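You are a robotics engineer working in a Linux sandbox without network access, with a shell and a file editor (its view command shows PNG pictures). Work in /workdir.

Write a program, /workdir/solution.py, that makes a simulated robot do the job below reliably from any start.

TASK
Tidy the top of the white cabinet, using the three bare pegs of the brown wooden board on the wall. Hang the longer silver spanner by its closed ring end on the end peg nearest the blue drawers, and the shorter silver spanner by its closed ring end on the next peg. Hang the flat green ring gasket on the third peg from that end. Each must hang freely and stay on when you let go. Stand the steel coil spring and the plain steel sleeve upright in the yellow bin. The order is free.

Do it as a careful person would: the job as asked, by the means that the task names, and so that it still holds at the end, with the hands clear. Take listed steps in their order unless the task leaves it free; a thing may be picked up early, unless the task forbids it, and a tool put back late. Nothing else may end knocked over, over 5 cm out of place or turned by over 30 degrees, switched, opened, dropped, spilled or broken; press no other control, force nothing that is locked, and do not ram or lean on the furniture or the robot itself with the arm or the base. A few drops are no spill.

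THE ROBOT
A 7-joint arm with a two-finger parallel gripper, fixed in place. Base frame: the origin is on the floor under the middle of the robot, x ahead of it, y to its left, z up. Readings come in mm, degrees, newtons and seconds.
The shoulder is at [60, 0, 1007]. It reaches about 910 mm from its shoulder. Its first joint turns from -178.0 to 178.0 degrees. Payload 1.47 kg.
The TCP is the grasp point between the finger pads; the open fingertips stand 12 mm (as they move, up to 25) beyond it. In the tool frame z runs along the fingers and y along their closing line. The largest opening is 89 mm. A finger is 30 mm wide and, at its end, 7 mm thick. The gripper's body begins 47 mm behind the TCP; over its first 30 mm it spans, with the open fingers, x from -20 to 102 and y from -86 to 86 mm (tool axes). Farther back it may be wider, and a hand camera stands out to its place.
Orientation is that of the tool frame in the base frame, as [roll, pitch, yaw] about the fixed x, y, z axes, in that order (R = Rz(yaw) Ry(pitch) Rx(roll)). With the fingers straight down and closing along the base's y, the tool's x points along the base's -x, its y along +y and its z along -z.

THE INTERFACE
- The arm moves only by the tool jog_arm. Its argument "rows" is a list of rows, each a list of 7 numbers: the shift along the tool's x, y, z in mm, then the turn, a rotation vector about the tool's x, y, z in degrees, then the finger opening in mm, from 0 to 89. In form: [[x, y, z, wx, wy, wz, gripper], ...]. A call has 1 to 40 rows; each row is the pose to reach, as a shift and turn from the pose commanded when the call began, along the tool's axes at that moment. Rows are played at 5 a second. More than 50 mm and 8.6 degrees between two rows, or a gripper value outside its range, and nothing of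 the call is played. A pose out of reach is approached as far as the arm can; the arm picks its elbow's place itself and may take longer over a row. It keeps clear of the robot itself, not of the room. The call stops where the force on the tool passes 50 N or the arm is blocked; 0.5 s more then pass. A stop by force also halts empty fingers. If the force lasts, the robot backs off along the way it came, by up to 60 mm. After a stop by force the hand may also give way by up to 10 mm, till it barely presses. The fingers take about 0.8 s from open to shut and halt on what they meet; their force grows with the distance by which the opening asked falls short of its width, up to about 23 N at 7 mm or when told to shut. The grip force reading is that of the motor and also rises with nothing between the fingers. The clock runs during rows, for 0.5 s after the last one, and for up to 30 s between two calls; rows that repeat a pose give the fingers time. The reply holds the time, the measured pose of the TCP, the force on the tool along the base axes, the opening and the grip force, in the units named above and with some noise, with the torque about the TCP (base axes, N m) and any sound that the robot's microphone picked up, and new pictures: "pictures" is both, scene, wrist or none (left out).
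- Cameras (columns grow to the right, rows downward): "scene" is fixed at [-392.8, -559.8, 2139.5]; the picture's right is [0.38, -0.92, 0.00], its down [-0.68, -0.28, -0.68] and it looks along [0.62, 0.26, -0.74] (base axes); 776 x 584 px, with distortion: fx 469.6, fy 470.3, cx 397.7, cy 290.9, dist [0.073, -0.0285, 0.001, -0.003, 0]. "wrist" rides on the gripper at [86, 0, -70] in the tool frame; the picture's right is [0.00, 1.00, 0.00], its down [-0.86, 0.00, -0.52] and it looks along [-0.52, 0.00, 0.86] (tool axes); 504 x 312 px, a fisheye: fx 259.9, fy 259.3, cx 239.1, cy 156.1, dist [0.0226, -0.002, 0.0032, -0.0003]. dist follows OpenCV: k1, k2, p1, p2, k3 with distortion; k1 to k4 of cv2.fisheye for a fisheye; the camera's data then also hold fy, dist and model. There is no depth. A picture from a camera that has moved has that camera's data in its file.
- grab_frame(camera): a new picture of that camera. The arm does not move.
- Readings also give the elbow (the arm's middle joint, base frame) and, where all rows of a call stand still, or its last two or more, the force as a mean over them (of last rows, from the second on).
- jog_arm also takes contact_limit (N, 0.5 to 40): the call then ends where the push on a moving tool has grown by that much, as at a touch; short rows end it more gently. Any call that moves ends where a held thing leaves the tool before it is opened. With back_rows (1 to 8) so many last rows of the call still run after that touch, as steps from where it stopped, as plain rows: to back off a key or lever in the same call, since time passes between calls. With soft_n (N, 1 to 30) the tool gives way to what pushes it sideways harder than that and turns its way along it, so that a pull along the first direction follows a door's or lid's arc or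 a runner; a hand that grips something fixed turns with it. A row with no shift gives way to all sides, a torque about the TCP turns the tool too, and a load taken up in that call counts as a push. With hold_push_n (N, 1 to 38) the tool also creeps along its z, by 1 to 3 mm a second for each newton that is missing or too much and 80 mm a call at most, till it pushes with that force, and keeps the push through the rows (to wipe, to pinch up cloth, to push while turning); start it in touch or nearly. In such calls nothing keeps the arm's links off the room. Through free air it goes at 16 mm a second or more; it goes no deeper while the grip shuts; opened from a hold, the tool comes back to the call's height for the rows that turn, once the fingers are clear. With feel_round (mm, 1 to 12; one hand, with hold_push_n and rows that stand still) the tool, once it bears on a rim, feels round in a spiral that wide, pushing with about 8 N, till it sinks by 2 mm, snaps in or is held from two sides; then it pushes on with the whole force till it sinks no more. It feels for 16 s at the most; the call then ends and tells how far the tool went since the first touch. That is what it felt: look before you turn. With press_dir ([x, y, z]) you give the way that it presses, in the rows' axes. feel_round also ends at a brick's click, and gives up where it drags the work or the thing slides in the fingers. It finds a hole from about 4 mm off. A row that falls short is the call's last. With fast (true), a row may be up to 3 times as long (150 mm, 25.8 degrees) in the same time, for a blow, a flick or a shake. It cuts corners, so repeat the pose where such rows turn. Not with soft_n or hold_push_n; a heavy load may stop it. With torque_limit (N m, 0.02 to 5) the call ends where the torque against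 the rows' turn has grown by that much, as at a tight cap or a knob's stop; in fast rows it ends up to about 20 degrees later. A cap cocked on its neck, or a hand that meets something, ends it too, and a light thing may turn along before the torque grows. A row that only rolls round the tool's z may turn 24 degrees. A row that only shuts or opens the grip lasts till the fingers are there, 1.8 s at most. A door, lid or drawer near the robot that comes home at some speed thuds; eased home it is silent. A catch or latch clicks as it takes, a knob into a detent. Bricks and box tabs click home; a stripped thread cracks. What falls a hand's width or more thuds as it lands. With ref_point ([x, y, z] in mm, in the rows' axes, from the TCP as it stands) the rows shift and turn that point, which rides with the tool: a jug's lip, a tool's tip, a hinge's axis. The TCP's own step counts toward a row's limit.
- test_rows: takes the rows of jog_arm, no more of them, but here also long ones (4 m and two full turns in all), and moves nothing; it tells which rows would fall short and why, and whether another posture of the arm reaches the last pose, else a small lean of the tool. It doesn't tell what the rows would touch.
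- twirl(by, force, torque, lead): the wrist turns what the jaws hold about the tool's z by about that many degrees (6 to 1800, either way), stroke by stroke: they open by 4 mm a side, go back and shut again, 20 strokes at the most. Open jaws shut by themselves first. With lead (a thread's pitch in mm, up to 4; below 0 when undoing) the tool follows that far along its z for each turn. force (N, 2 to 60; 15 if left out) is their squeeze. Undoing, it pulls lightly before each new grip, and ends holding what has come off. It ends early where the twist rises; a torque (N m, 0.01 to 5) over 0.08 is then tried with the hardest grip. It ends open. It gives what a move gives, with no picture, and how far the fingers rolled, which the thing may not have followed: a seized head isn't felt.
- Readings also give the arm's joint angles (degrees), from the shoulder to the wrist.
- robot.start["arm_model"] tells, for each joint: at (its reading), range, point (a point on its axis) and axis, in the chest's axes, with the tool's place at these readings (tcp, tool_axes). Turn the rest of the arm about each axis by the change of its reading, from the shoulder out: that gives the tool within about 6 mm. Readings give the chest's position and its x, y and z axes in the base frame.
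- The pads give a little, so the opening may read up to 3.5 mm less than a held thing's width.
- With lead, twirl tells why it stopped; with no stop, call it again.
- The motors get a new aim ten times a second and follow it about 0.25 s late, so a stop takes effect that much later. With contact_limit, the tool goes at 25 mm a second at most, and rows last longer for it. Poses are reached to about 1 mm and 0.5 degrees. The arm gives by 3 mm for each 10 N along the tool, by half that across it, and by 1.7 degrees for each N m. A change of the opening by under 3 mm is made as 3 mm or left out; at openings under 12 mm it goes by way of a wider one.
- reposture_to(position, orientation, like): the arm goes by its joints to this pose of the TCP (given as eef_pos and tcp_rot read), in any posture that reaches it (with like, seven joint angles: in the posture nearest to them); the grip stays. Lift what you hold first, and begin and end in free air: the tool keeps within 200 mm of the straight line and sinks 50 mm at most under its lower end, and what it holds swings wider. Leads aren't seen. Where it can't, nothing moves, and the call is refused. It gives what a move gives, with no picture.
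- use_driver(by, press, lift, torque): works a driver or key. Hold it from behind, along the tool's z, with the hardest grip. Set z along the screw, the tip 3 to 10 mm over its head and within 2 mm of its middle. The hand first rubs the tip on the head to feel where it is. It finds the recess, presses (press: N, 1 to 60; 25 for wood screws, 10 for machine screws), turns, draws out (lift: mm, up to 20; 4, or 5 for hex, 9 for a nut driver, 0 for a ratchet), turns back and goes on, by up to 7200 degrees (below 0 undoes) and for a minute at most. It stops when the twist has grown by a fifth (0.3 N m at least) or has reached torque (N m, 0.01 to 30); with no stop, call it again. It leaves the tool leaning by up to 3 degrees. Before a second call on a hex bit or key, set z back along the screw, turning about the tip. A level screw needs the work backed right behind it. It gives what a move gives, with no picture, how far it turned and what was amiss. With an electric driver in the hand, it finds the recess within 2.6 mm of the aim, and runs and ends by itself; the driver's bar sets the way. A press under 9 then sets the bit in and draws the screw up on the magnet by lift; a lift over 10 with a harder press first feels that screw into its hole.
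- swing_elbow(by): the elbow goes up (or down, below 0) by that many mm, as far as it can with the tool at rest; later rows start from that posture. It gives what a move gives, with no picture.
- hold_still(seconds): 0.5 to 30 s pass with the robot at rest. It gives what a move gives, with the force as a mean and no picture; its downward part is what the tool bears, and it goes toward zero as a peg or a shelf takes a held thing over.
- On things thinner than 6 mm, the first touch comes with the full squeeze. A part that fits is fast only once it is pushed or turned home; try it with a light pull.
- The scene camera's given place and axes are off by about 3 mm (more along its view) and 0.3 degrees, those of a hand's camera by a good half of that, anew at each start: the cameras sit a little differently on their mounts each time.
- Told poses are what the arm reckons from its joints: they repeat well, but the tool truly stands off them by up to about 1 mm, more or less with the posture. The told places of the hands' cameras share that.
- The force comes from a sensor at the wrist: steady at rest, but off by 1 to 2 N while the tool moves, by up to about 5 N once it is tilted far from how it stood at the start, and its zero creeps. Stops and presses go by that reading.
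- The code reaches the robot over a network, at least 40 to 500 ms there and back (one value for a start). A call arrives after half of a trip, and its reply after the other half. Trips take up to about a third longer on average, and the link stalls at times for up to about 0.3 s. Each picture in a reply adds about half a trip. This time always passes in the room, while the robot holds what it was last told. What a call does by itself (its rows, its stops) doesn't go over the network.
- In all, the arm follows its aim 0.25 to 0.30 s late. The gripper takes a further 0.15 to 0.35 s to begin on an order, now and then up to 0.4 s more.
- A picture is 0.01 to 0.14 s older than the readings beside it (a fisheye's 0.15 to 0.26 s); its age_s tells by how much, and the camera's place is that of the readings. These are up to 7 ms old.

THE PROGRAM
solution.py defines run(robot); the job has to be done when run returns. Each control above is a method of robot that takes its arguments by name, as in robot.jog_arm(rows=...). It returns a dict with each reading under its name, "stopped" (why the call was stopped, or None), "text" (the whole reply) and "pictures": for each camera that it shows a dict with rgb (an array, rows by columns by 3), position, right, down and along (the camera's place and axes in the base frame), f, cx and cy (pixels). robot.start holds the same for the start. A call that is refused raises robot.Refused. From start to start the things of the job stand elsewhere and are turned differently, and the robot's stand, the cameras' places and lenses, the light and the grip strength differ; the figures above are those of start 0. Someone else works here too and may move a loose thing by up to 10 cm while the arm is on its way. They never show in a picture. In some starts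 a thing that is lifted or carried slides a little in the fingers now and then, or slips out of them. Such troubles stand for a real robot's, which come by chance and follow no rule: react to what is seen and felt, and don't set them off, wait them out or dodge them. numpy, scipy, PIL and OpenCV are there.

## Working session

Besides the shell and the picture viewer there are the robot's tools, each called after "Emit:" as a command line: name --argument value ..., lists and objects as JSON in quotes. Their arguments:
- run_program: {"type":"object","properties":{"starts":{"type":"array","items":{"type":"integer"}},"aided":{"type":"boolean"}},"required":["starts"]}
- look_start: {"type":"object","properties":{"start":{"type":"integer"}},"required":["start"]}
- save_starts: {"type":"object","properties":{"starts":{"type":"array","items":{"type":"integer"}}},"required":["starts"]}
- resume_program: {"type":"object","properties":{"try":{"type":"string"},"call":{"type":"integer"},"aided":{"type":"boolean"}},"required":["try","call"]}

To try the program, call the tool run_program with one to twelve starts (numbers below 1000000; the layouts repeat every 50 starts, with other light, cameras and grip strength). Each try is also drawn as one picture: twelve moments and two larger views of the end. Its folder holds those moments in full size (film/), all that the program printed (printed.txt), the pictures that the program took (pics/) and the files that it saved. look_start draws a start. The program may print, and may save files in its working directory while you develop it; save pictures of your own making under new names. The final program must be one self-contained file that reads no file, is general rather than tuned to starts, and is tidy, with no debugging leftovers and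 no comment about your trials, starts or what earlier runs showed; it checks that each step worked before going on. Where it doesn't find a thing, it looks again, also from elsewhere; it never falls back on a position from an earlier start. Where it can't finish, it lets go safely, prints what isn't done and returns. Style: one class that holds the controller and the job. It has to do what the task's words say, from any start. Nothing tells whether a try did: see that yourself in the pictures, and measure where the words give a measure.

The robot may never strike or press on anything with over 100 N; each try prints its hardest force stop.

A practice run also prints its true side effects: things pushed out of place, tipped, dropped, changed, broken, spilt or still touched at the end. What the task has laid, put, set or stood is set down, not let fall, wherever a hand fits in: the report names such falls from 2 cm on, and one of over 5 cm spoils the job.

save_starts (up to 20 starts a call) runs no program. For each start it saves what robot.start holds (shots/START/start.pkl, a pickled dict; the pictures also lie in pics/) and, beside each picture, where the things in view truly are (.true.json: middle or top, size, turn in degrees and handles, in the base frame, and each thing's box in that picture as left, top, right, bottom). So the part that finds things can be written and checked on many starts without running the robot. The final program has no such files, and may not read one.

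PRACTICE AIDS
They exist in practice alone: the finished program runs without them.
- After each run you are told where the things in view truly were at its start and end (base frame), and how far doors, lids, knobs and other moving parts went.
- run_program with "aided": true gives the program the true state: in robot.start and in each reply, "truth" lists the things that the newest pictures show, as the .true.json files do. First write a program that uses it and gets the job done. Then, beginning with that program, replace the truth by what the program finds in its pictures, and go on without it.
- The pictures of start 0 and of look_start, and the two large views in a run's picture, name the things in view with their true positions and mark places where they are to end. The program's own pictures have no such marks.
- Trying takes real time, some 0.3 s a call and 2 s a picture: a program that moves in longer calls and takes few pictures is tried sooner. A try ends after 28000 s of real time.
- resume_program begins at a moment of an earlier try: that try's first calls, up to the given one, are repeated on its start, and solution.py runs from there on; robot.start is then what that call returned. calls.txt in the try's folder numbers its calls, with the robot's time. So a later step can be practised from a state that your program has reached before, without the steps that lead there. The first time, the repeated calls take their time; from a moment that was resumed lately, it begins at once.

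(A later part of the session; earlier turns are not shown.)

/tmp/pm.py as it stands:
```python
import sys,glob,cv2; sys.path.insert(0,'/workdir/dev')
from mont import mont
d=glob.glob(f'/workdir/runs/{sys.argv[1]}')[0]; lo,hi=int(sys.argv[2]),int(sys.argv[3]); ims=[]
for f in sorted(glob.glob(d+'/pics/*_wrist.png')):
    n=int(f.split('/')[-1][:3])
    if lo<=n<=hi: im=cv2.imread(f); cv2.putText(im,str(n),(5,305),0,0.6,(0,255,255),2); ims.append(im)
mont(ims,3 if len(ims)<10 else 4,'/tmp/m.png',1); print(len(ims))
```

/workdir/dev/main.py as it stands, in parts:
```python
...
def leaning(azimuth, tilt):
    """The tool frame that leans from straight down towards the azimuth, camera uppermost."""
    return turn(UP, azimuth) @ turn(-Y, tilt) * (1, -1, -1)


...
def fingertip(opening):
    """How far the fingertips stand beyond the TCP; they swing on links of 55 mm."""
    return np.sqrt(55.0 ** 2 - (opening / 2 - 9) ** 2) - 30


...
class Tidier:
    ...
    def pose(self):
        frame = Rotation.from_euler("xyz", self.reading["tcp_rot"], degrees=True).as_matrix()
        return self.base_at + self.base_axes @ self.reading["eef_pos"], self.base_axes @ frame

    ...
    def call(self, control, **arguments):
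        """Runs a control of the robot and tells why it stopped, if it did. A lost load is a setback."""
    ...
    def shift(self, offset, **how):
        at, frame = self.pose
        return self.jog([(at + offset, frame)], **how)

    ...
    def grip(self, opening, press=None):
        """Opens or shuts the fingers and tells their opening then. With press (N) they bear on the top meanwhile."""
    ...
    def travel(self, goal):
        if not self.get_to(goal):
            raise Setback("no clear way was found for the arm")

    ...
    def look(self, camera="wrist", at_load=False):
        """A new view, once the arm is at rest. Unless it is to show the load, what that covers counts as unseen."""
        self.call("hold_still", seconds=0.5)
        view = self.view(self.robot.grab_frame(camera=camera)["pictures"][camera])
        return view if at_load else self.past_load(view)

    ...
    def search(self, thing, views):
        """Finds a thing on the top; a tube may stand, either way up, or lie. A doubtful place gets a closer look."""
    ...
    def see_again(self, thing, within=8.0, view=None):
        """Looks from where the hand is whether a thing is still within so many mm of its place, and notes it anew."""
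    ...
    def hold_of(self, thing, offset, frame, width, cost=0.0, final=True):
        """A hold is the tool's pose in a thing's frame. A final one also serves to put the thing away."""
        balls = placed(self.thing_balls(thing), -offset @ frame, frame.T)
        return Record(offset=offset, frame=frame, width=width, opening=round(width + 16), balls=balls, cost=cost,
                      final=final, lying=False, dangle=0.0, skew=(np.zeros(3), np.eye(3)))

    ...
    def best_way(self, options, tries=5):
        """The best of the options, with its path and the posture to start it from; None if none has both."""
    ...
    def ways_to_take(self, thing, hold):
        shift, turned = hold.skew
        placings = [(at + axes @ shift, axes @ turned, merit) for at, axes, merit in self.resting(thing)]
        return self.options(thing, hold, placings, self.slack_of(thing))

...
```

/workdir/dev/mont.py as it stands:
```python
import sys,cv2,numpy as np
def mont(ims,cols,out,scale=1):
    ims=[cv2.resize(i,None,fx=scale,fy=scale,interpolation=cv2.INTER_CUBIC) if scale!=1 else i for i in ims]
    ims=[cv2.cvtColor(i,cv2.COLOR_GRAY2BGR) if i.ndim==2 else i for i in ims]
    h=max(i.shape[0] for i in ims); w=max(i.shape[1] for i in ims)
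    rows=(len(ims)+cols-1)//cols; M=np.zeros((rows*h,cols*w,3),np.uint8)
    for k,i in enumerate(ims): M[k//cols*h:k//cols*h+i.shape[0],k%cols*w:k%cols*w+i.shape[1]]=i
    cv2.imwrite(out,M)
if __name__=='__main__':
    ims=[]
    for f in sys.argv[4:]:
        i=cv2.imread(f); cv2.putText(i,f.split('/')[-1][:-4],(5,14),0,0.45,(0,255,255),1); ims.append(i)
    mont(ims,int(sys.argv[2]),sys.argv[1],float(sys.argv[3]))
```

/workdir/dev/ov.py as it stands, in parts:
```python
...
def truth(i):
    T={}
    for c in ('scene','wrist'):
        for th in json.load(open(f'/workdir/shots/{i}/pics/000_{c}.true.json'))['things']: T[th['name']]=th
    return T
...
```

```bash
cd /workdir; sed -n 155,180p runs/041_start86/calls.log | cut -c1-210; echo ...; sed -n 195,226p runs/041_start86/calls.log | cut -c1-210; echo ...;  sed -n 243,266p runs/041_start86/calls.log | cut -c1-210; echo ...; sed -n 323,340p runs/041_start86/calls.log | cut -c1-210; sed -n 470,492p runs/041_start86/calls.log | cut -c1-210
```

```text
PLAN ring gasket tilt 0  cost 0 merit 39 
134 take>travel>get_to>sweep rep 0 t 232.5 at [ -44.9 -479.5 1145.4] q [-36  -5 -11 102  37  77 -57] F [-0.4, -0.2, -0.2] w 31.4   real 1.4
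135 take>travel>get_to>sweep rep 0 t 234.1 at [ -74.2 -811.9 1023.3] q [-65   6  -6 100   1  74 -26] F [0.0, -0.9, -0.4] w 31.4   real 1.0
136 take>grip jog 4 t 236.0 at [ -73.4 -810.4 1023.5] q [-65   6  -6 101   1  73 -26] F [-0.2, -0.8, 0.0] w 43.7   real 0.9
138 take>see_around>look ['wrist']
   locate take>see_around>see_again gasket 1 0.57 [ -73.1 -851.4  900. ] 0 err [0.7 0.5 0. ]
139 take>go_in>jog jog 6 t 240.4 at [ -73.6 -810.6  973.2] q [-64   7  -6 107   1  66 -26] F [0.0, -1.1, -0.2] w 43.7   real 1.6
141 take>go_in>see_around>look ['wrist']
   locate take>go_in>see_around>see_again gasket 1 0.56 [ -73.5 -851.4  900. ] 0 err [0.3 0.5 0. ]
142 take>go_in>jog jog 5 t 244.4 at [ -73.4 -810.9  933.5] q [-64   9  -7 111   1  59 -26] F [-0.2, -0.5, -0.2] w 43.7   real 1.5
144 take>go_in>see_around>look ['wrist']
   locate take>go_in>see_around>see_again gasket 1 0.57 [ -73.5 -851.9  900. ] 0 err [ 0.3 -0.1  0. ]
145 take>jog jog 1 t 246.9 at [ -73.1 -810.6  931.4] q [-64  10  -7 112   2  59 -27] F [-0.1, -0.8, -0.4] w 43.7   real 0.7
146 take>jog jog 6 t 248.9 at [ -73.3 -811.   923.4] q [-64  10  -7 112   2  58 -27] F [-0.2, -0.1, 0.8] w 43.7 stopped in row 6: the force on the tool changed by as much as was asked; the commanded pose now li
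147 take>grip jog 8 t 252.5 at [ -72.5 -812.6  925. ] q [-64  10  -7 112   2  58 -26] F [-1.1, -1.7, 7.0] w 25.9   real 3.0
148 take>back_out>jog jog 11 t 255.4 at [ -67.1 -809.5 1018.2] q [-63   7  -8 100   2  73 -26] F [0.1, -0.4, -0.5] w 25.9   real 3.2
150 take>look ['wrist']
   fit take>see_load 0.58 [-0.2 -0.6  2.7 -0.4]
151 hang>travel>get_to>sweep>in_halves>sweep>in_halves>sweep>in_halves>sweep>jog jog 5 t 259.0 at [ -60.7 -773.2 1080.1] q [-63  -2  -7 103  10  71 -40] F [0.2, -0.5, -1.0] w 25.9   real 2.3
152 hang>travel>get_to>sweep>in_halves>sweep>in_halves>sweep>in_halves>sweep rep 0 t 260.1 at [ -59.7 -774.  1080.1] q [-63  -1  -7 102  10  71 -41] F [0.5, -0.3, -0.4] w 25.9   real 1.2
153 hang>travel>get_to>sweep>in_halves>sweep>in_halves>sweep>in_halves>sweep>in_halves>sweep rep 0 t 261.3 at [ -59.6 -758.1 1111.7] q [-51  -6 -18 104  14  70 -48] F [0.1, -1.0, -0.6] w 25.9   real 1.3
154 hang>travel>get_to>sweep>in_halves>sweep>in_halves>sweep>in_halves>sweep>in_halves>sweep rep 0 t 262.4 at [ -62.  -744.2 1138.8] q [-39 -10 -30 105  18  69 -54] F [-0.3, -0.3, -0.5] w 25.9   real 1.3
155 hang>travel>get_to>sweep>in_halves>sweep>in_halves>sweep>in_halves>sweep>jog jog 5 t 264.2 at [ -69.4 -725.5 1189.9] q [-36 -16 -34 107  29  69 -70] F [-0.6, -0.5, -0.6] w 19.6 stopped in row 5: the held th
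SAY Setback: the ring gasket left the fingers.
156 open_hand>grip jog 4 t 266.1 at [ -69.4 -725.7 1189.8] q [-36 -16 -34 107  29  69 -70] F [-0.4, -0.5, -0.6] w 0.0   real 1.2
157 open_hand>grip jog 4 t 268.6 at [ -69.4 -725.7 1189.8] q [-36 -16 -34 107  29  69 -70] F [-0.5, -0.4, -0.6] w 88.8   real 1.3
...
PLAN ring gasket tilt 0  cost 0 merit 36 
173 take>travel>get_to>sweep rep 0 t 291.7 at [  21.2 -657.6 1023.4] q [-47  16  -6  87   2  77 -98] F [0.5, -0.4, -0.4] w 88.8   real 3.3
174 take>grip jog 4 t 294.0 at [  21.6 -657.8 1023.4] q [-47  16  -6  87   2  77 -98] F [-0.2, -0.4, 0.0] w 44.0   real 1.1
176 take>see_around>look ['wrist']
   locate take>see_around>see_again gasket 1 0.63 [ 121.2 -657.4  900. ] 0 err [-0.7  1.1  0. ]
   locate take>see_around spring 1 0.34 [ 250.4 -760.8  900. ] 0 tilt 0/0 err [-2.8  2.5  0. ]
177 take>go_in>jog jog 6 t 298.6 at [  20.4 -657.6  973.2] q [-47  17  -6  94   2  69 -98] F [-0.1, -0.3, -0.3] w 44.0   real 1.7
179 take>go_in>see_around>look ['wrist']
   locate take>go_in>see_around>see_again gasket 1 0.63 [ 121.  -657.6  900. ] 0 err [-0.8  0.9  0. ]
   locate take>go_in>see_around spring 1 0.31 [ 253.5 -763.3  900. ] 0 tilt 0/0 err [ 0.3 -0.   0. ]
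180 take>go_in>jog jog 8 t 303.3 at [  55.9 -657.6  933.5] q [-47  25  -5  90   2  65 -98] F [-0.6, -0.7, -0.4] w 44.0   real 1.9
182 take>go_in>see_around>look ['wrist']
   locate take>go_in>see_around>see_again gasket 1 0.55 [ 121.  -657.4  900. ] 0 err [-0.8  1.1  0. ]
   locate take>go_in>see_around sleeve 1 0.03 [ 320.3 -768.7  900. ] 0 tilt 0/0 err [ 49.6 109.9   0. ]
   locate take>go_in>see_around spring 1 0.32 [ 253.5 -763.   900. ] 0 tilt 0/0 err [0.3 0.3 0. ]
183 take>jog jog 1 t 305.9 at [  79.9 -657.   931.3] q [-47  30  -5  81   3  68 -98] F [-0.3, -0.2, 0.0] w 44.0   real 0.7
184 take>jog jog 6 t 307.9 at [  80.4 -657.6  923.2] q [-47  31  -5  82   3  67 -98] F [-0.2, 0.3, 0.5] w 44.0 stopped in row 6: the force on the tool changed by as much as was asked; the commanded pose now lie
185 take>grip jog 8 t 311.4 at [  80.9 -658.1  924.7] q [-47  31  -5  82   3  67 -98] F [-0.2, -0.4, 6.2] w 24.8   real 2.8
186 take>back_out>jog jog 18 t 315.8 at [  21.8 -704.7 1020.8] q [ -50   18   -7   85    2   77 -103] F [-0.1, -0.5, -0.9] w 24.8   real 4.7
188 take>look ['wrist']
   fit take>see_load 0.55 [ 0.4  0.8  2.9 -0.5]
189 hang>travel>get_to>sweep>in_halves>sweep>in_halves>sweep>in_halves>sweep rep 0 t 320.1 at [  36.3 -741.1 1021.8] q [ -60   15    0   92    0   65 -103] F [-0.6, -0.3, -0.3] w 24.8   real 2.7
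190 hang>travel>get_to>sweep>in_halves>sweep>in_halves>sweep>in_halves>sweep rep 0 t 321.2 at [  45.5 -773.8 1030.1] q [ -69   11    7   98   -2   52 -103] F [0.0, -0.6, -0.5] w 24.8   real 1.6
191 hang>travel>get_to>sweep>in_halves>sweep>in_halves>sweep>in_halves>sweep rep 0 t 322.4 at [  48.8 -800.3 1044.7] q [ -78    8   15  105   -4   40 -103] F [-0.3, -0.5, -1.3] w 24.8   real 1.2
192 hang>travel>get_to>sweep>in_halves>sweep>in_halves>sweep>in_halves>sweep rep 0 t 323.6 at [  48.8 -819.5 1062.6] q [ -93    5   27  112   -6   27 -103] F [-0.1, -0.3, -0.3] w 24.8   real 1.2
193 hang>travel>get_to>sweep>in_halves>sweep>in_halves>sweep rep 0 t 325.0 at [  34.4 -835.2 1090.9] q [-95  -1  25 125 -16   2 -99] F [0.5, -0.3, -0.1] w 24.8   real 1.3
194 hang>travel>get_to>sweep>in_halves>sweep>in_halves>sweep rep 0 t 326.6 at [   4.  -824.6 1091.5] q [-132   -8   58  139  -14  -23 -105] F [0.3, -0.2, -0.3] w 24.8   real 1.5
195 hang>travel>get_to>sweep>in_halves>sweep>in_halves>sweep rep 0 t 328.0 at [  16.7 -805.5 1118.2] q [-113   -4   42  138  -12  -31 -102] F [0.4, -1.0, -0.5] w 24.4   real 1.3
196 hang>travel>get_to>sweep>in_halves>sweep>in_halves>sweep rep 0 t 329.1 at [  27.1 -790.3 1125.6] q [-111    1   43  138   -9  -39  -99] F [0.2, -0.5, -0.9] w 24.8   real 1.1
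197 hang>travel>get_to>sweep>in_halves>sweep>in_halves>sweep rep 0 t 330.5 at [  33.7 -779.4 1123.6] q [-99   3  32 138  -8 -43 -97] F [0.1, 0.3, 0.0] w 20.4 the held thing left the tool; the commanded pose is 
SAY Setback: the ring gasket left the fingers.
198 open_hand>grip jog 4 t 333.0 at [  33.2 -780.8 1124.2] q [-99   3  32 138  -8 -43 -97] F [0.5, -0.1, -0.4] w 0.0   real 1.5
...
PLAN ring gasket tilt 24  cost 7 merit 26 park
216 take>travel>get_to>sweep rep 0 t 362.2 at [  23.4 -859.8 1026.9] q [-63  12 -10  99   9  49 -13] F [0.2, -0.6, 0.1] w 88.8   real 3.7
217 take>travel>get_to>sweep rep 0 t 363.4 at [ 110.9 -763.1 1027.9] q [-66  20   5  89   7  48 -20] F [-0.4, -0.3, 0.2] w 88.8   real 1.1
218 take>grip jog 4 t 366.5 at [ 112.2 -762.9 1028.1] q [-66  20   5  89   7  48 -20] F [0.2, -0.7, 0.1] w 44.0   real 1.6
220 take>see_around>look ['wrist']
   locate take>see_around>see_again gasket 1 0.62 [ 155.9 -803.6  900. ] 0 err [0.3 0.6 0. ]
   locate take>see_around sleeve 1 0.33 [ 275.2 -882.2  900. ] 0 tilt 0/0 err [ 4.4 -3.7  0. ]
   locate take>see_around spring 1 0.43 [ 253.9 -762.8  900. ] 0 tilt 0/0 err [0.7 0.4 0. ]
221 take>go_in>jog jog 9 t 371.5 at [ 135.7 -762.3  976.5] q [-64  27   5  88   6  42 -19] F [-0.1, -0.8, -0.4] w 44.0   real 2.1
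223 take>go_in>see_around>look ['wrist']
   locate take>go_in>see_around>see_again gasket 1 0.58 [ 155.7 -803.6  900. ] 0 err [0.1 0.6 0. ]
   locate take>go_in>see_around sleeve 1 0.40 [ 271.8 -878.   900. ] 0 tilt 0/0 err [1.  0.5 0. ]
   locate take>go_in>see_around spring 1 0.36 [ 252.  -763.2  900. ] 0 tilt 0/0 err [-1.2 -0.   0. ]
224 take>go_in>jog jog 7 t 376.2 at [ 160.1 -762.5  937.4] q [-64  34   4  83   6  40 -20] F [-0.1, -0.6, 0.0] w 44.0   real 1.8
226 take>go_in>see_around>look ['wrist']
   locate take>go_in>see_around>see_again gasket 1 0.53 [ 155.7 -803.4  900. ] 0 err [0.1 0.7 0. ]
   locate take>go_in>see_around sleeve 1 0.30 [ 273.5 -883.6  900. ] 0 tilt 0/0 err [ 2.7 -5.1  0. ]
   locate take>go_in>see_around spring 1 0.28 [ 256.2 -765.3  900. ] 0 tilt 0/0 err [ 3.  -2.1  0. ]
227 take>jog jog 1 t 378.7 at [ 159.9 -762.7  935.4] q [-64  34   4  83   6  40 -20] F [-0.1, -0.6, 0.2] w 44.0   real 0.7
228 take>jog jog 6 t 380.8 at [ 159.6 -762.4  927.3] q [-64  34   4  84   6  38 -20] F [-0.2, -0.2, 0.6] w 44.0 stopped in row 6: the force on the tool changed by as much as was asked; the commanded pose now li
229 take>grip jog 8 t 383.8 at [ 160.9 -761.7  928.5] q [-63  34   4  84   6  38 -19] F [0.6, -0.3, 6.1] w 21.1   real 2.4
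230 take>grip jog 4 t 386.3 at [ 160.8 -761.7  928.6] q [-63  34   4  84   6  38 -20] F [0.1, -0.8, -0.1] w 44.0   real 2.2
SAY Setback: the fingers shut to 21 mm at the ring gasket.
231 back_out>jog jog 16 t 390.2 at [ 111.3 -762.2 1022.8] q [-64  21   4  89   7  48 -20] F [-0.1, -0.7, 0.3] w 44.0   real 2.2
...
PLAN ring gasket tilt 24  cost 8 merit 25 park
282 take>travel>get_to>sweep rep 0 t 474.9 at [  17.7 -914.2 1027.9] q [-74  17  -5  91  15  53 -27] F [0.1, -0.3, -0.5] w 88.4   real 4.3
283 take>travel>get_to>sweep rep 0 t 476.1 at [ 107.2 -847.8 1027.4] q [-76  26   8  80   7  52 -28] F [-0.3, -0.5, -0.4] w 88.4   real 1.1
284 take>grip jog 4 t 479.1 at [ 107.  -847.8 1027.1] q [-76  26   8  81   8  52 -28] F [-0.1, -0.6, 0.0] w 44.4   real 1.5
286 take>see_around>look ['wrist']
   locate take>see_around>see_again gasket 1 0.60 [ 151.1 -806.9  900. ] 0 err [ 0.9 -0.1  0. ]
287 take>go_in>jog jog 8 t 484.0 at [ 131.3 -847.6  977.5] q [-74  33   8  78   7  48 -27] F [-0.4, -0.5, 0.0] w 44.4   real 2.0
289 take>go_in>see_around>look ['wrist']
   locate take>go_in>see_around>see_again gasket 1 0.60 [ 151.2 -806.8  900. ] 0 err [1.1 0.1 0. ]
290 take>go_in>jog jog 7 t 488.5 at [ 155.2 -848.3  937.1] q [-73  39   7  75   6  44 -27] F [-0.1, -0.5, 0.2] w 44.4   real 1.8
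292 take>go_in>see_around>look ['wrist']
   locate take>go_in>see_around>see_again gasket 1 0.54 [ 151.2 -806.9  900. ] 0 err [ 1.1 -0.1  0. ]
293 take>jog jog 1 t 490.9 at [ 155.5 -847.5  935.6] q [-73  39   7  75   6  44 -27] F [-0.3, -0.5, -0.2] w 44.4   real 0.7
294 take>jog jog 6 t 493.1 at [ 155.6 -848.2  927.2] q [-72  40   7  75   6  43 -27] F [0.1, -0.1, 0.8] w 44.4 stopped in row 6: the force on the tool changed by as much as was asked; the commanded pose now lie
295 take>grip jog 8 t 496.4 at [ 156.7 -847.5  928.6] q [-72  40   7  75   6  43 -27] F [0.7, -0.2, 6.5] w 23.3   real 2.9
296 take>back_out>jog jog 15 t 497.6 at [ 152.6 -848.2  952.6] q [-72  38   7  73   7  47 -26] F [-0.2, -0.7, 0.0] w 18.5 stopped in row 4: the held thing left the tool; the commanded pose is now the measured o
SAY Setback: the ring gasket left the fingers.
297 back_out>jog jog 12 t 500.8 at [ 107.6 -848.1 1027.2] q [-75  26   7  80   8  52 -28] F [-0.1, -0.5, 0.0] w 20.7   real 1.8
PLAN ring gasket tilt 24  cost 8 merit 24 park
417 take>travel>get_to>sweep rep 0 t 712.7 at [ -32.  -899.7 1073.8] q [-88   5   8 101  15  53 -39] F [-0.1, -0.5, -0.4] w 88.8   real 3.3
418 take>travel>get_to>sweep rep 0 t 714.0 at [ 109.4 -848.4 1027.2] q [-76  27   9  79   7  52 -27] F [-0.1, -0.8, -0.5] w 88.8   real 0.8
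419 take>grip jog 4 t 716.1 at [ 109.6 -847.9 1027.5] q [-76  27   9  79   7  52 -27] F [0.2, -0.5, -0.4] w 44.0   real 1.1
421 take>see_around>look ['wrist']
   locate take>see_around>see_again gasket 1 0.62 [ 154.6 -806.2  900. ] 0 err [0.3 0.6 0. ]
   locate take>see_around sleeve 1 0.41 [   79.7 -1099.2   904. ] 0 tilt 0/0 err [-0.  -0.5  0. ]
422 take>go_in>jog jog 9 t 721.1 at [ 134.8 -846.9  977.6] q [-74  33   9  78   6  47 -26] F [0.0, -0.9, -0.3] w 44.0   real 2.1
424 take>go_in>see_around>look ['wrist']
   locate take>go_in>see_around>see_again gasket 1 0.61 [ 154.2 -806.4  900. ] 0 err [-0.1  0.5  0. ]
   locate take>go_in>see_around bin 1 0.29 [   72.1 -1154.3   900. ] 79 err [4.4 2.7 0. ] 0.2
   locate take>go_in>see_around sleeve 1 0.18 [ 112.5 -997.1  900. ] 0 tilt 0/0 err [ 32.8 101.7  -4. ]
425 take>go_in>jog jog 7 t 725.8 at [ 158.6 -847.6  936.7] q [-73  40   8  73   5  45 -26] F [-0.5, -0.4, -0.2] w 44.0   real 1.8
427 take>go_in>see_around>look ['wrist']
   locate take>go_in>see_around>see_again gasket 1 0.56 [ 154.4 -806.2  900. ] 0 err [0.1 0.6 0. ]
   locate take>go_in>see_around bin 1 0.10 [  151.3 -1100.1   900. ] 97 err [83.6 56.9  0. ] 18.4
   locate take>go_in>see_around sleeve 1 0.11 [ 148.  -982.4  900. ] 0 tilt 0/0 err [ 68.3 116.4  -4. ]
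428 take>jog jog 1 t 728.5 at [ 158.7 -847.8  935.7] q [-73  40   8  73   5  44 -26] F [-0.4, -0.6, -0.3] w 44.0   real 0.7
429 take>jog jog 6 t 730.6 at [ 159.2 -847.4  927.2] q [-73  41   8  74   6  44 -26] F [-0.3, -0.3, 0.6] w 44.0 stopped in row 6: the force on the tool changed by as much as was asked; the commanded pose now li
430 take>grip jog 8 t 734.1 at [ 159.8 -846.3  928.5] q [-73  40   8  75   6  43 -27] F [0.1, 0.1, 6.4] w 23.7   real 2.7
431 take>back_out>jog jog 16 t 735.4 at [ 150.7 -848.5  948.1] q [-73  38   8  74   6  46 -26] F [-0.2, -0.4, 0.0] w 15.9 stopped in row 4: the held thing left the tool; the commanded pose is now the measured o
SAY Setback: the ring gasket left the fingers.
432 back_out>jog jog 13 t 738.7 at [ 109.6 -847.7 1027.6] q [-75  27   8  79   8  52 -28] F [-0.5, -0.7, -0.4] w 20.0   real 1.9
```

```bash
cd /workdir; cat dev/showlog.py | head -30; python - <<'E'
import glob,re
for f in sorted(glob.glob('runs/*/calls.log')):
    L=open(f).read().split('\n')
    for i,l in enumerate(L):
        if l.startswith('PLAN') and ('gasket' in l or 'spanner' in l) and not re.search(r'tilt 0 ',l) and '041_start86' not in f:
            w=None;out=''
            for m in L[i+1:]:
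                if m.startswith('PLAN'): break
                if 'take>grip jog 8' in m: w=re.search(r' w (\S+)',m).group(1)
                if m.startswith('SAY'): out+=m[4:60]+'|'
            print(f.split('/')[1],l,w,out)
E
```

```text
import sys,pickle,cv2; sys.path.insert(0,'/workdir/dev')
from mont import mont
import glob
def L(run):
    run=str(run); a,*b=run.split('_')
    return pickle.load(open(glob.glob(f'/workdir/runs/{int(a):03d}_start{b[0] if b else "*"}')[0]+'/log.pkl','rb'))
if __name__=='__main__':
    log=L(sys.argv[1]); lo,hi=int(sys.argv[2]),int(sys.argv[3]); pat=sys.argv[4] if len(sys.argv)>4 else ''
    ims=[]
    for k,(tag,r,st) in enumerate(log):
        if lo<=k<=hi and 'wrist' in r.get('pictures',{}) and pat in tag:
            im=r['pictures']['wrist']['rgb'][...,::-1].copy(); cv2.putText(im,f'{k} {tag[:30]}',(5,305),0,0.45,(0,255,255),1); ims.append(im)
    mont(ims,3 if len(ims)<13 else 4,'/tmp/m.png',1)
015_start1 PLAN longer spanner tilt 20 cost 6 merit 27 park None Setback: the longer spanner is not seen where it was.|
015_start1 PLAN longer spanner tilt 20 cost 6 merit 27 park None Setback: the longer spanner is not seen where it was.|
015_start1 PLAN longer spanner tilt 20 cost 6 merit 27 park 22.3 
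020_start20 PLAN longer spanner tilt 20  cost 6 merit 26 park 22.2 
032_start33 PLAN longer spanner tilt 0f  cost 0 merit 27 park 22.4 
041_start83 PLAN longer spanner tilt 0f  cost 0 merit 27 park 22.3 
```

```bash
cd /workdir; python /tmp/pm.py 041_start86 218 232; ls runs/041_start86 runs/041_start86/film | head -40
```

```text
1
runs/041_start86:
calls.log
calls.txt
film
film.png
log.pkl
pics
printed.txt
solution.py

runs/041_start86/film:
00_0s.png
01_52s.png
02_105s.png
03_181s.png
04_285s.png
05_451s.png
06_734s.png
07_905s.png
08_1119s.png
09_1383s.png
10_1700s.png
11_2082s.png
```

```bash
cd /workdir; python - <<'E'
import sys; sys.path.insert(0,'dev')
from showlog import L
import cv2, numpy as np
log=L('41_86')
for k in (146,147,148,184,185,186,195,196,197,228,229,294,295,296,429,430,431):
    r=log[k][1]; print(k,log[k][0],r['gripper_width'],r['finger_force'],r['force'],r['wrist_torque'])
ims=[log[k][1]['pictures']['wrist']['rgb'][...,::-1] for k in (220,223,226,292)]
im=np.vstack([np.hstack(ims[:2]),np.hstack(ims[2:])]); cv2.imwrite('/tmp/m.png',cv2.resize(im,None,fx=1.3,fy=1.3))
E
```

```text
146 take>jog 43.7 0.1 [-0.2, -0.1, 0.8] [0.09, -0.02, -0.01]
147 take>grip 25.9 16.1 [-1.1, -1.7, 7.0] [0.05, 0.03, -0.01]
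148 take>back_out>jog 25.9 17.0 [0.1, -0.4, -0.5] [0.07, 0.0, -0.01]
184 take>jog 44.0 0.2 [-0.2, 0.3, 0.5] [0.0, -0.01, 0.0]
185 take>grip 24.8 18.2 [-0.2, -0.4, 6.2] [0.11, 0.04, 0.0]
186 take>back_out>jog 24.8 18.6 [-0.1, -0.5, -0.9] [0.09, 0.0, -0.01]
195 hang>travel>get_to>sweep>in_halves>sweep>in_halves>sweep 24.4 16.0 [0.4, -1.0, -0.5] [0.0, -0.03, 0.03]
196 hang>travel>get_to>sweep>in_halves>sweep>in_halves>sweep 24.8 16.0 [0.2, -0.5, -0.9] [-0.07, -0.07, 0.04]
197 hang>travel>get_to>sweep>in_halves>sweep>in_halves>sweep 20.4 0.0 [0.1, 0.3, 0.0] [-0.03, -0.05, 0.0]
228 take>jog 44.0 0.1 [-0.2, -0.2, 0.6] [0.11, -0.02, 0.02]
229 take>grip 21.1 2.7 [0.6, -0.3, 6.1] [0.14, -0.01, 0.03]
294 take>jog 44.4 0.0 [0.1, -0.1, 0.8] [0.06, 0.05, 0.0]
295 take>grip 23.3 17.1 [0.7, -0.2, 6.5] [0.2, -0.06, 0.05]
296 take>back_out>jog 18.5 0.1 [-0.2, -0.7, 0.0] [0.1, -0.03, 0.03]
429 take>jog 44.0 0.0 [-0.3, -0.3, 0.6] [0.08, -0.06, 0.03]
430 take>grip 23.7 18.2 [0.1, 0.1, 6.4] [0.11, -0.2, 0.07]
431 take>back_out>jog 15.9 0.0 [-0.2, -0.4, 0.0] [0.04, -0.05, 0.03]
```

View /tmp/m.png

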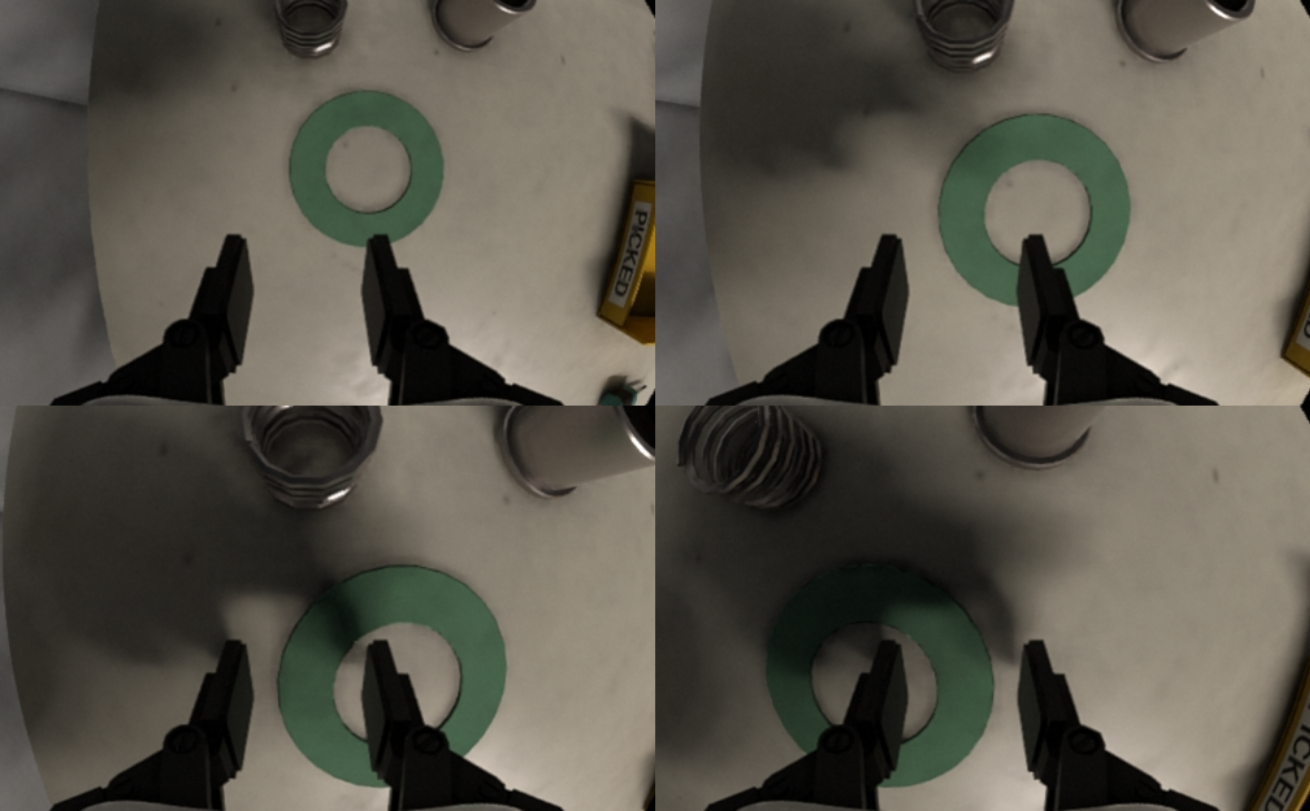

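```bash
cd /workdir; sed -n 212,220p runs/041_start86/calls.txt | cut -c1-150; grep -nE "^21[2-6] " runs/041_start86/calls.log | cut -c1-150; cat dev/scen.json; cat dev/traced.py; cat solution.py
```

```text
212 350.8 s grab_frame
213 353.0 s reposture_to
214 354.2 s hold_still
215 354.4 s grab_frame
216 362.2 s reposture_to
217 363.4 s reposture_to
218 366.5 s jog_arm
219 367.6 s hold_still
220 367.9 s grab_frame
236:212 survey>look_down>look ['wrist']
237:213 survey>look_down>face>get_to>sweep rep 0 t 353.0 at [-101.  -926.6 1161.2] q [-84 -15   0 120  13  33 -18] F [-0.3, -0.7, -0.1] w 88.8   real 
238:215 survey>look_down>look ['wrist']
244:216 take>travel>get_to>sweep rep 0 t 362.2 at [  23.4 -859.8 1026.9] q [-63  12 -10  99   9  49 -13] F [0.2, -0.6, 0.1] w 88.8   real 3.7
{"run": "32_39", "k": 118, "limit": 900, "setup": "g=s.gasket; h=[h for h in s.holds(g) if h.final and (h.offset@h.frame)[1]<0][0]\ns.opening=22; s.lost=Record(thing=g,hold=h,first_hold=h,later=None,width=25.2,sources=[],tries=0); s.stale=True; s.things=[s.long,s.short,s.gasket]; s.things+=[s.sleeve,s.spring]; s.asides=[]"}"""Runs the real program and logs; truth, if given, is only logged and compared."""
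import sys,os,time,pickle,traceback; sys.path.insert(0,'/workdir/dev')
os.environ['OMP_NUM_THREADS']='1'
from off import *
from lib import room_of
np.set_printoptions(precision=1,suppress=True,linewidth=200)
def stack(): return '>'.join(f.name for f in traceback.extract_stack() if f.filename.endswith('main.py') and f.name not in('run','tidy','call','put_away','take_next','<lambda>','<genexpr>','<listcomp>'))
class Proxy:
    def __init__(s,robot,t): s._r,s._t=robot,t
    def __getattr__(s,n): return getattr(s._r,n)
    def grab_frame(s,**kw):
        r=s._r.grab_frame(**kw); s._t.keep(r); return r
class Traced(Tidier):
    def __init__(s,robot):
        s.log=[('start',robot.start,None)]; s.out=open('calls.log','w'); s.truth={}; s.first={}; super().__init__(Proxy(robot,s))
        s.room=room_of(robot.start['truth']) if 'truth' in robot.start else None
    def note(s,*a): print(*a,file=s.out,flush=True)
    def call(s,control,**kw):
        t0=time.time()
        try: return super().call(control,**kw)
        except s.robot.Refused as e: s.note('REFUSED',str(e)[:100]); raise
        finally:
            r=s.reading; s.log.append((stack(),r,s.state()))
            if control!='hold_still' or r['stopped']: s.note(len(s.log)-1,stack(),control[:3],len(kw.get('rows',())),'t',r['time'],'at',s.pose[0],'q',np.round(r['joint angles']).astype(int),'F',r['force'],'w',r['gripper_width'],r['stopped'] or '',r.get('sound') or '','real %.1f'%(time.time()-t0))
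    def keep(s,r):
        s.log.append((stack(),{**s.reading,**r},s.state())); s.note(len(s.log)-1,stack(),list(r['pictures']))
        for k,n in NAMES.items():
            for x in r.get('truth',[]):
                if x['name']==n:
                    old=s.truth.get(k); s.truth[k]=x
                    if old and not (s.load and s.load.thing is getattr(s,k)) and not s.first.pop(k,0) and np.linalg.norm(np.subtract(old['centre'],x['centre']))>8: s.note('   TRUTH moved',k,old['centre'],x['centre'],'tilt',x['tilt'])
        if s.load: s.first[[k for k in NAMES if getattr(s,k) is s.load.thing][0]]=1
    def state(s): return dict(base_at=s.base_at.copy(),base_axes=s.base_axes.copy(),mount=s.mount.copy(),clutter=list(s.clutter),load=s.load and (s.load.thing.name,s.load.hold.offset,s.load.hold.frame),things={x.name:(None if x.at is None else np.array(x.at),x.yaw) for x in s.things+[s.bin]},tilts={x.name:x.tilt for x in s.things},done={x.name:x.done for x in s.things})
    def fit(s,*a,**k):
        v,sc=super().fit(*a,**k); st=stack()
        if 'locate' not in st: s.note('   fit',st,'%.2f'%sc,v)
        return v,sc
    def locate(s,th,views,*a):
        f=super().locate(th,views,*a); k=[k for k in NAMES if getattr(s,k) is th][0]
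        err=''
        if k in s.truth and th.kind=='tube':
            x=s.truth[k]; c=s.base_at+s.base_axes@np.array(x['centre']); mid=f.at+turn(UP,f.yaw)@turn(Y,f.tilt)[:,2]*th.height/2
            err=f"tilt {f.tilt:.0f}/{x['tilt']} err {mid-c}"+(f" {(f.yaw-x['yaw']-bearing(s.base_axes[:,0]))%180-90:.0f}" if f.tilt else '')
        elif k in s.truth: T=true_pose(s,k,s.truth[k]); err=f'err {f.at-T[0]}'+(f' {(f.yaw-T[1]+180)%360-180:.1f}' if th.kind in('spanner','bin') else '')
        s.note('   locate',stack(),k,len(views),'%.2f'%f.score,f.at,'%.0f'%f.yaw,err); return f
    def see_slide(s,v):
        th=s.load.thing; k=[k for k in NAMES if getattr(s,k) is th][0]; x=s.truth.get(k); at,fr=s.pose; ax=fr@s.load.hold.frame.T
        if x: s.note('   slide true',(s.base_at+s.base_axes@np.array(x['centre'])-at)@ax+s.load.hold.offset-UP*th.height/2,'tilt',x['tilt'])
        super().see_slide(v)
    def take(s,p):
        s.note('PLAN',p.thing.name,'tilt %.0f'%np.degrees(np.arccos(np.clip(-p.hold.frame[2,2],-1,1)))+('e' if abs(p.hold.frame[2,1])>.5 else 'f' if p.hold.frame[1,1]>0 else ''),'LYING' if p.thing.tilt else '','cost %.0f'%p.hold.cost,'merit %.0f'%p.merit,'park' if p.later else ''); super().take(p)
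    def save(s): pickle.dump(s.log,open('log.pkl','wb'))
import main
def run(robot,cls=Traced):
    s=cls(robot); t0=time.time()
    def say(*a):
        print(*a,f'[{len(s.log)}]'); s.note('SAY',*a)
        if time.time()-t0>3300: raise RuntimeError('too long')
    main.print=say
    try: s.run()
    finally: s.save(); print('real %.0fs robot %.0fs calls %d'%(time.time()-t0,s.reading['time'],len(s.log)))
import sys; sys.path.insert(0,'/workdir/dev')
from traced import run
```

```bash
cd /workdir; cat > dev/exp_ring.py <<'E'
def trial(s,kind,tilt,ask,shift=None,lift=40):
    g=s.gasket; fr=leaning(0,tilt)
    if kind=='in':
        hold=s.hold_of(g,-fr@(UP*fingertip(20)-15*X*bool(tilt)),fr,44); hold.opening=20
    else:
        hold=s.hold_of(g,Y*41-fr@(UP*fingertip(44)-15*X*bool(tilt)),fr,28)
    w=s.best_way(s.ways_to_take(g,hold))
    if not w: print(kind,tilt,'no way'); return
    s.travel(w.joints); s.grip(hold.opening); a0=g.at.copy(); s.see_again(g,40); d=g.at-a0
    path=[(p+d,f) for p,f in w.path]; at,frame=path[-1]
    s.jog(path[:-1]+[(at+UP*8,frame)]); s.jog([(at-UP*5,frame)],step=2.5,feel=4); z=s.pose[0][2]-at[2]
    wd=s.grip(ask,press=6); ff=s.reading['finger_force']; p0=s.pose[0]
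    s.jog([(p0+UP*lift,frame)],step=10); s.call('hold_still',seconds=2); s.look()
    print(kind,tilt,'ask',ask,'z %.1f'%z,'w',wd,ff,'after',s.reading['gripper_width'],s.reading['finger_force'],s.truth['gasket']['centre'],'tilt',s.truth['gasket']['tilt'])
    sh=np.zeros(3) if shift is None else np.array(shift,float)
    s.jog([(p0+UP*lift+sh,frame),(p0+sh+UP*8,frame)],step=10); s.jog([(p0+sh-UP*5,frame)],step=2.5,feel=3)
    s.grip(hold.opening); s.shift(UP*30); s.jog([(path[0][0]+sh,frame)]); 
    if s.truth['gasket']['centre'][2]>915: g.at=g.at+sh
    s.see_again(g,60); print('  now',g.at)
E
cat > dev/scen.json <<'E'
{"run":"41_86","k":215,"limit":900,"setup":"exec(open('/workdir/dev/exp_ring.py').read(),globals())\ntrial(s,'in',24,60)\ntrial(s,'in',36,60)\ntrial(s,'wall',24,0)\ntrial(s,'wall',18,0)\ntrial(s,'in',24,70,(-100,0,0))\nfor t in (0,6,12,18): trial(s,'wall',t,17)\nfor t in (0,12): trial(s,'in',t,60)\ns.tidy=lambda:0"}
E
echo "import sys; sys.path.insert(0,'/workdir/dev')
from scen import run" > solution.py
```

```text
(no output)
```

Emit:
resume_program --try "041_start86" --call 215 --aided true

```text
start 86: the program crashed; ended at 355 s after 0 calls; force stops 0; side effects: hung gasket was dropped, not set down; picture: runs/042_start86/film.png
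truly, at the start (base frame, mm): twenty-two millimeter ring spanner middle [469.0, -438.0, 903.0], turned 138.0 degrees; seal ring board sixth peg top [827.0, 13.0, 1404.0], turned -135.0 degrees; fourteen millimeter ring spanner middle [328.0, -453.0, 903.0], turned -45.0 degrees; seal ring board fifth peg top [735.0, 105.0, 1404.0], turned -135.0 degrees; ring gasket middle [201.0, -509.0, 901.0], turned -63.0 degrees; seal ring board fourth peg top [643.0, 197.0, 1404.0], turned -135.0 degrees; seal spring middle [495.0, -677.0, 925.0], turned 69.0 degrees; yellow parts bin middle [82.0, -827.0, 935.0], turned 124.0 degrees; sleeve for shrinking middle [426.0, -771.0, 935.0], turned -55.0 degrees; o-ring middle [552.0, 290.0, 1379.0], turned 135.0 degrees; o-ring middle [563.0, 301.0, 1379.0], turned 135.0 degrees
truly, at the end (base frame, mm): twenty-two millimeter ring spanner middle [828.0, 15.0, 1266.0], turned -42.0 degrees; seal ring board sixth peg top [827.0, 13.0, 1404.0], turned -135.0 degrees; fourteen millimeter ring spanner middle [736.0, 107.0, 1311.0], turned 106.0 degrees; seal ring board fifth peg top [735.0, 105.0, 1404.0], turned -135.0 degrees; ring gasket middle [397.0, -637.0, 901.0], turned -24.0 degrees; seal ring board fourth peg top [643.0, 197.0, 1404.0], turned -135.0 degrees; seal spring middle [495.0, -677.0, 925.0], turned 69.0 degrees; yellow parts bin middle [82.0, -827.0, 935.0], turned 124.0 degrees; sleeve for shrinking middle [426.0, -771.0, 935.0], turned -55.0 degrees; stubby screwdriver middle [-35.0, -699.0, 916.0], turned -135.0 degrees; o-ring drawer bank number thirty-three drawer middle [396.0, -711.0, 1251.0], slid to 0.0 (shut 0.0, open 158.0); o-ring drawer bank number thirty-four drawer middle [287.0, -821.0,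 1251.0], slid to 0.0 (shut 0.0, open 158.0); o-ring drawer bank number twenty-seven drawer middle [396.0, -711.0, 1346.0], slid to 0.0 (shut 0.0, open 158.0); o-ring drawer bank number twenty-eight drawer middle [287.0, -821.0, 1346.0], slid to 0.0 (shut 0.0, open 158.0); seal parts cabinet carbon rings drawer middle [190.0, -614.0, 794.0], slid to 0.0 (shut 0.0, open 396.0); o-ring drawer bank number thirty-two drawer middle [506.0, -601.0, 1251.0], slid to 0.0 (shut 0.0, open 158.0)
truly, parts that move: o-ring drawer bank number nineteen drawer slides from 0 (shut) to 158 (open) mm: 0 at the start, 0 to 0 on the way, 0 at the end; o-ring drawer bank number twenty-five drawer slides from 0 (shut) to 158 (open) mm: 0 at the start, 0 to 0 on the way, 0 at the end; o-ring drawer bank number thirty-two drawer slides from 0 (shut) to 158 (open) mm: 0 at the start, 0 to 0 on the way, 0 at the end; o-ring drawer bank number thirty-three drawer slides from 0 (shut) to 158 (open) mm: 0 at the start, 0 to 0 on the way, 0 at the end; o-ring drawer bank number twenty-six drawer slides from 0 (shut) to 158 (open) mm: 0 at the start, 0 to 0 on the way, 0 at the end; o-ring drawer bank number thirty-one drawer slides from 0 (shut) to 158 (open) mm: 0 at the start, 0 to 0 on the way, 0 at the end; o-ring drawer bank number twenty-seven drawer slides from 0 (shut) to 158 (open) mm: 0 at the start, 0 to 0 on the way, 0 at the end; o-ring drawer bank number twenty drawer slides from 0 (shut) to 158 (open) mm: 0 at the start, 0 to 0 on the way, 0 at the end
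Traceback (most recent call last):
  File "/workdir/dev/scen.py", line 44, in run
    exec(cfg['setup']); say('STAGED'); say(s.tidy()); s.let_go()
    ~~~~^^^^^^^^^^^^^^
  File "<string>", line 2, in <module>
  File "<string>", line 7, in trial
  File "/workdir/dev/main.py", line 1384, in ways_to_take
    placings = [(at + axes @ shift, axes @ turned, merit) for at, axes, merit in self.resting(thing)]
                                                                                 ~~~~~~~~~~~~^^^^^^^
  File "/workdir/dev/main.py", line 1288, in resting
    for at, axes, merit in self.placings(thing, thing.at, yaws[thing.kind])]
                           ~~~~~~~~~~~~~^^^^^^^^^^^^^^^^^^^^^^^^^^^^^^^^^^^
  File "/workdir/dev/main.py", line 1277, in placings
    radial = bearing(at - self.base_at - self.base_axes @ self.pivots[0])
                     ~~~^~~~~~~~~~~~~~
TypeError: unsupported operand type(s) for -: 'NoneType' and 'float'
```

```bash
cd /workdir; sed -i 's/"k":215/"k":216/' dev/scen.json
```

```text
(no output)
```

Emit:
resume_program --try "041_start86" --call 215 --aided true

```text
start 86: the program crashed; ended at 427 s after 45 calls; force stops 0; side effects: hung gasket was dropped, not set down; picture: runs/043_start86/film.png
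truly, at the start (base frame, mm): twenty-two millimeter ring spanner middle [469.0, -438.0, 903.0], turned 138.0 degrees; seal ring board sixth peg top [827.0, 13.0, 1404.0], turned -135.0 degrees; fourteen millimeter ring spanner middle [328.0, -453.0, 903.0], turned -45.0 degrees; seal ring board fifth peg top [735.0, 105.0, 1404.0], turned -135.0 degrees; ring gasket middle [201.0, -509.0, 901.0], turned -63.0 degrees; seal ring board fourth peg top [643.0, 197.0, 1404.0], turned -135.0 degrees; seal spring middle [495.0, -677.0, 925.0], turned 69.0 degrees; yellow parts bin middle [82.0, -827.0, 935.0], turned 124.0 degrees; sleeve for shrinking middle [426.0, -771.0, 935.0], turned -55.0 degrees; o-ring middle [552.0, 290.0, 1379.0], turned 135.0 degrees; o-ring middle [563.0, 301.0, 1379.0], turned 135.0 degrees
truly, at the end (base frame, mm): twenty-two millimeter ring spanner middle [828.0, 15.0, 1266.0], turned -42.0 degrees; seal ring board sixth peg top [827.0, 13.0, 1404.0], turned -135.0 degrees; fourteen millimeter ring spanner middle [736.0, 107.0, 1311.0], turned 106.0 degrees; seal ring board fifth peg top [735.0, 105.0, 1404.0], turned -135.0 degrees; ring gasket middle [426.0, -607.0, 901.0], turned -20.0 degrees; seal ring board fourth peg top [643.0, 197.0, 1404.0], turned -135.0 degrees; seal spring middle [495.0, -677.0, 925.0], turned 69.0 degrees; yellow parts bin middle [82.0, -827.0, 935.0], turned 124.0 degrees; sleeve for shrinking middle [426.0, -771.0, 935.0], turned -55.0 degrees; o-ring drawer bank number thirty-two drawer middle [506.0, -601.0, 1251.0], slid to 0.0 (shut 0.0, open 158.0); seal parts cabinet carbon rings drawer middle [190.0, -614.0, 794.0], slid to 0.0 (shut 0.0, open 396.0); o-ring drawer bank number thirty-three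 drawer middle [396.0, -711.0, 1251.0], slid to 0.0 (shut 0.0, open 158.0); o-ring drawer bank number thirty-one drawer middle [616.0, -492.0, 1251.0], slid to 0.0 (shut 0.0, open 158.0); o-ring drawer bank number twenty-six drawer middle [506.0, -601.0, 1346.0], slid to 0.0 (shut 0.0, open 158.0); seal parts cabinet o-rings drawer middle [190.0, -614.0, 663.0], slid to 0.0 (shut 0.0, open 396.0); o-ring drawer bank number twenty-seven drawer middle [396.0, -711.0, 1346.0], slid to 0.0 (shut 0.0, open 158.0)
truly, parts that move: o-ring drawer bank number thirty-three drawer slides from 0 (shut) to 158 (open) mm: 0 at the start, 0 to 0 on the way, 0 at the end; o-ring drawer bank number thirty-four drawer slides from 0 (shut) to 158 (open) mm: 0 at the start, 0 to 0 on the way, 0 at the end; o-ring drawer bank number twenty-seven drawer slides from 0 (shut) to 158 (open) mm: 0 at the start, 0 to 0 on the way, 0 at the end; o-ring drawer bank number twenty-eight drawer slides from 0 (shut) to 158 (open) mm: 0 at the start, 0 to 0 on the way, 0 at the end; seal parts cabinet carbon rings drawer slides from 0 (shut) to 396 (open) mm: 0 at the start, 0 to 0 on the way, 0 at the end; o-ring drawer bank number thirty-two drawer slides from 0 (shut) to 158 (open) mm: 0 at the start, 0 to 0 on the way, 0 at the end; seal parts cabinet o-rings drawer slides from 0 (shut) to 396 (open) mm: 0 at the start, 0 to 0 on the way, 0 at the end; o-ring drawer bank number twenty-six drawer slides from 0 (shut) to 158 (open) mm: 0 at the start, 0 to 0 on the way, 0 at the end
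in 24 ask 60 z -0.2 w 61.4 0.4 after 59.9 0.1 [397.0, -634.0, 901.0] tilt 0
  now [ 155.7 -782.6  900. ]
in 36 ask 60 z -0.1 w 54.8 1.3 after 59.9 0.1 [412.0, -618.0, 901.0] tilt 0
  now [ 155.8 -761.7  900. ]
Traceback (most recent call last):
  File "/workdir/dev/scen.py", line 44, in run
    exec(cfg['setup']); say('STAGED'); say(s.tidy()); s.let_go()
    ~~~~^^^^^^^^^^^^^^
  File "<string>", line 4, in <module>
  File "<string>", line 13, in trial
  File "/workdir/dev/main.py", line 678, in jog
    raise Setback(f"the arm fell short of its aim ({stopped or 'no stop was told'})")
main.Setback: the arm fell short of its aim (stopped in row 3: the held thing left the tool; the commanded pose is now the measured one)
```

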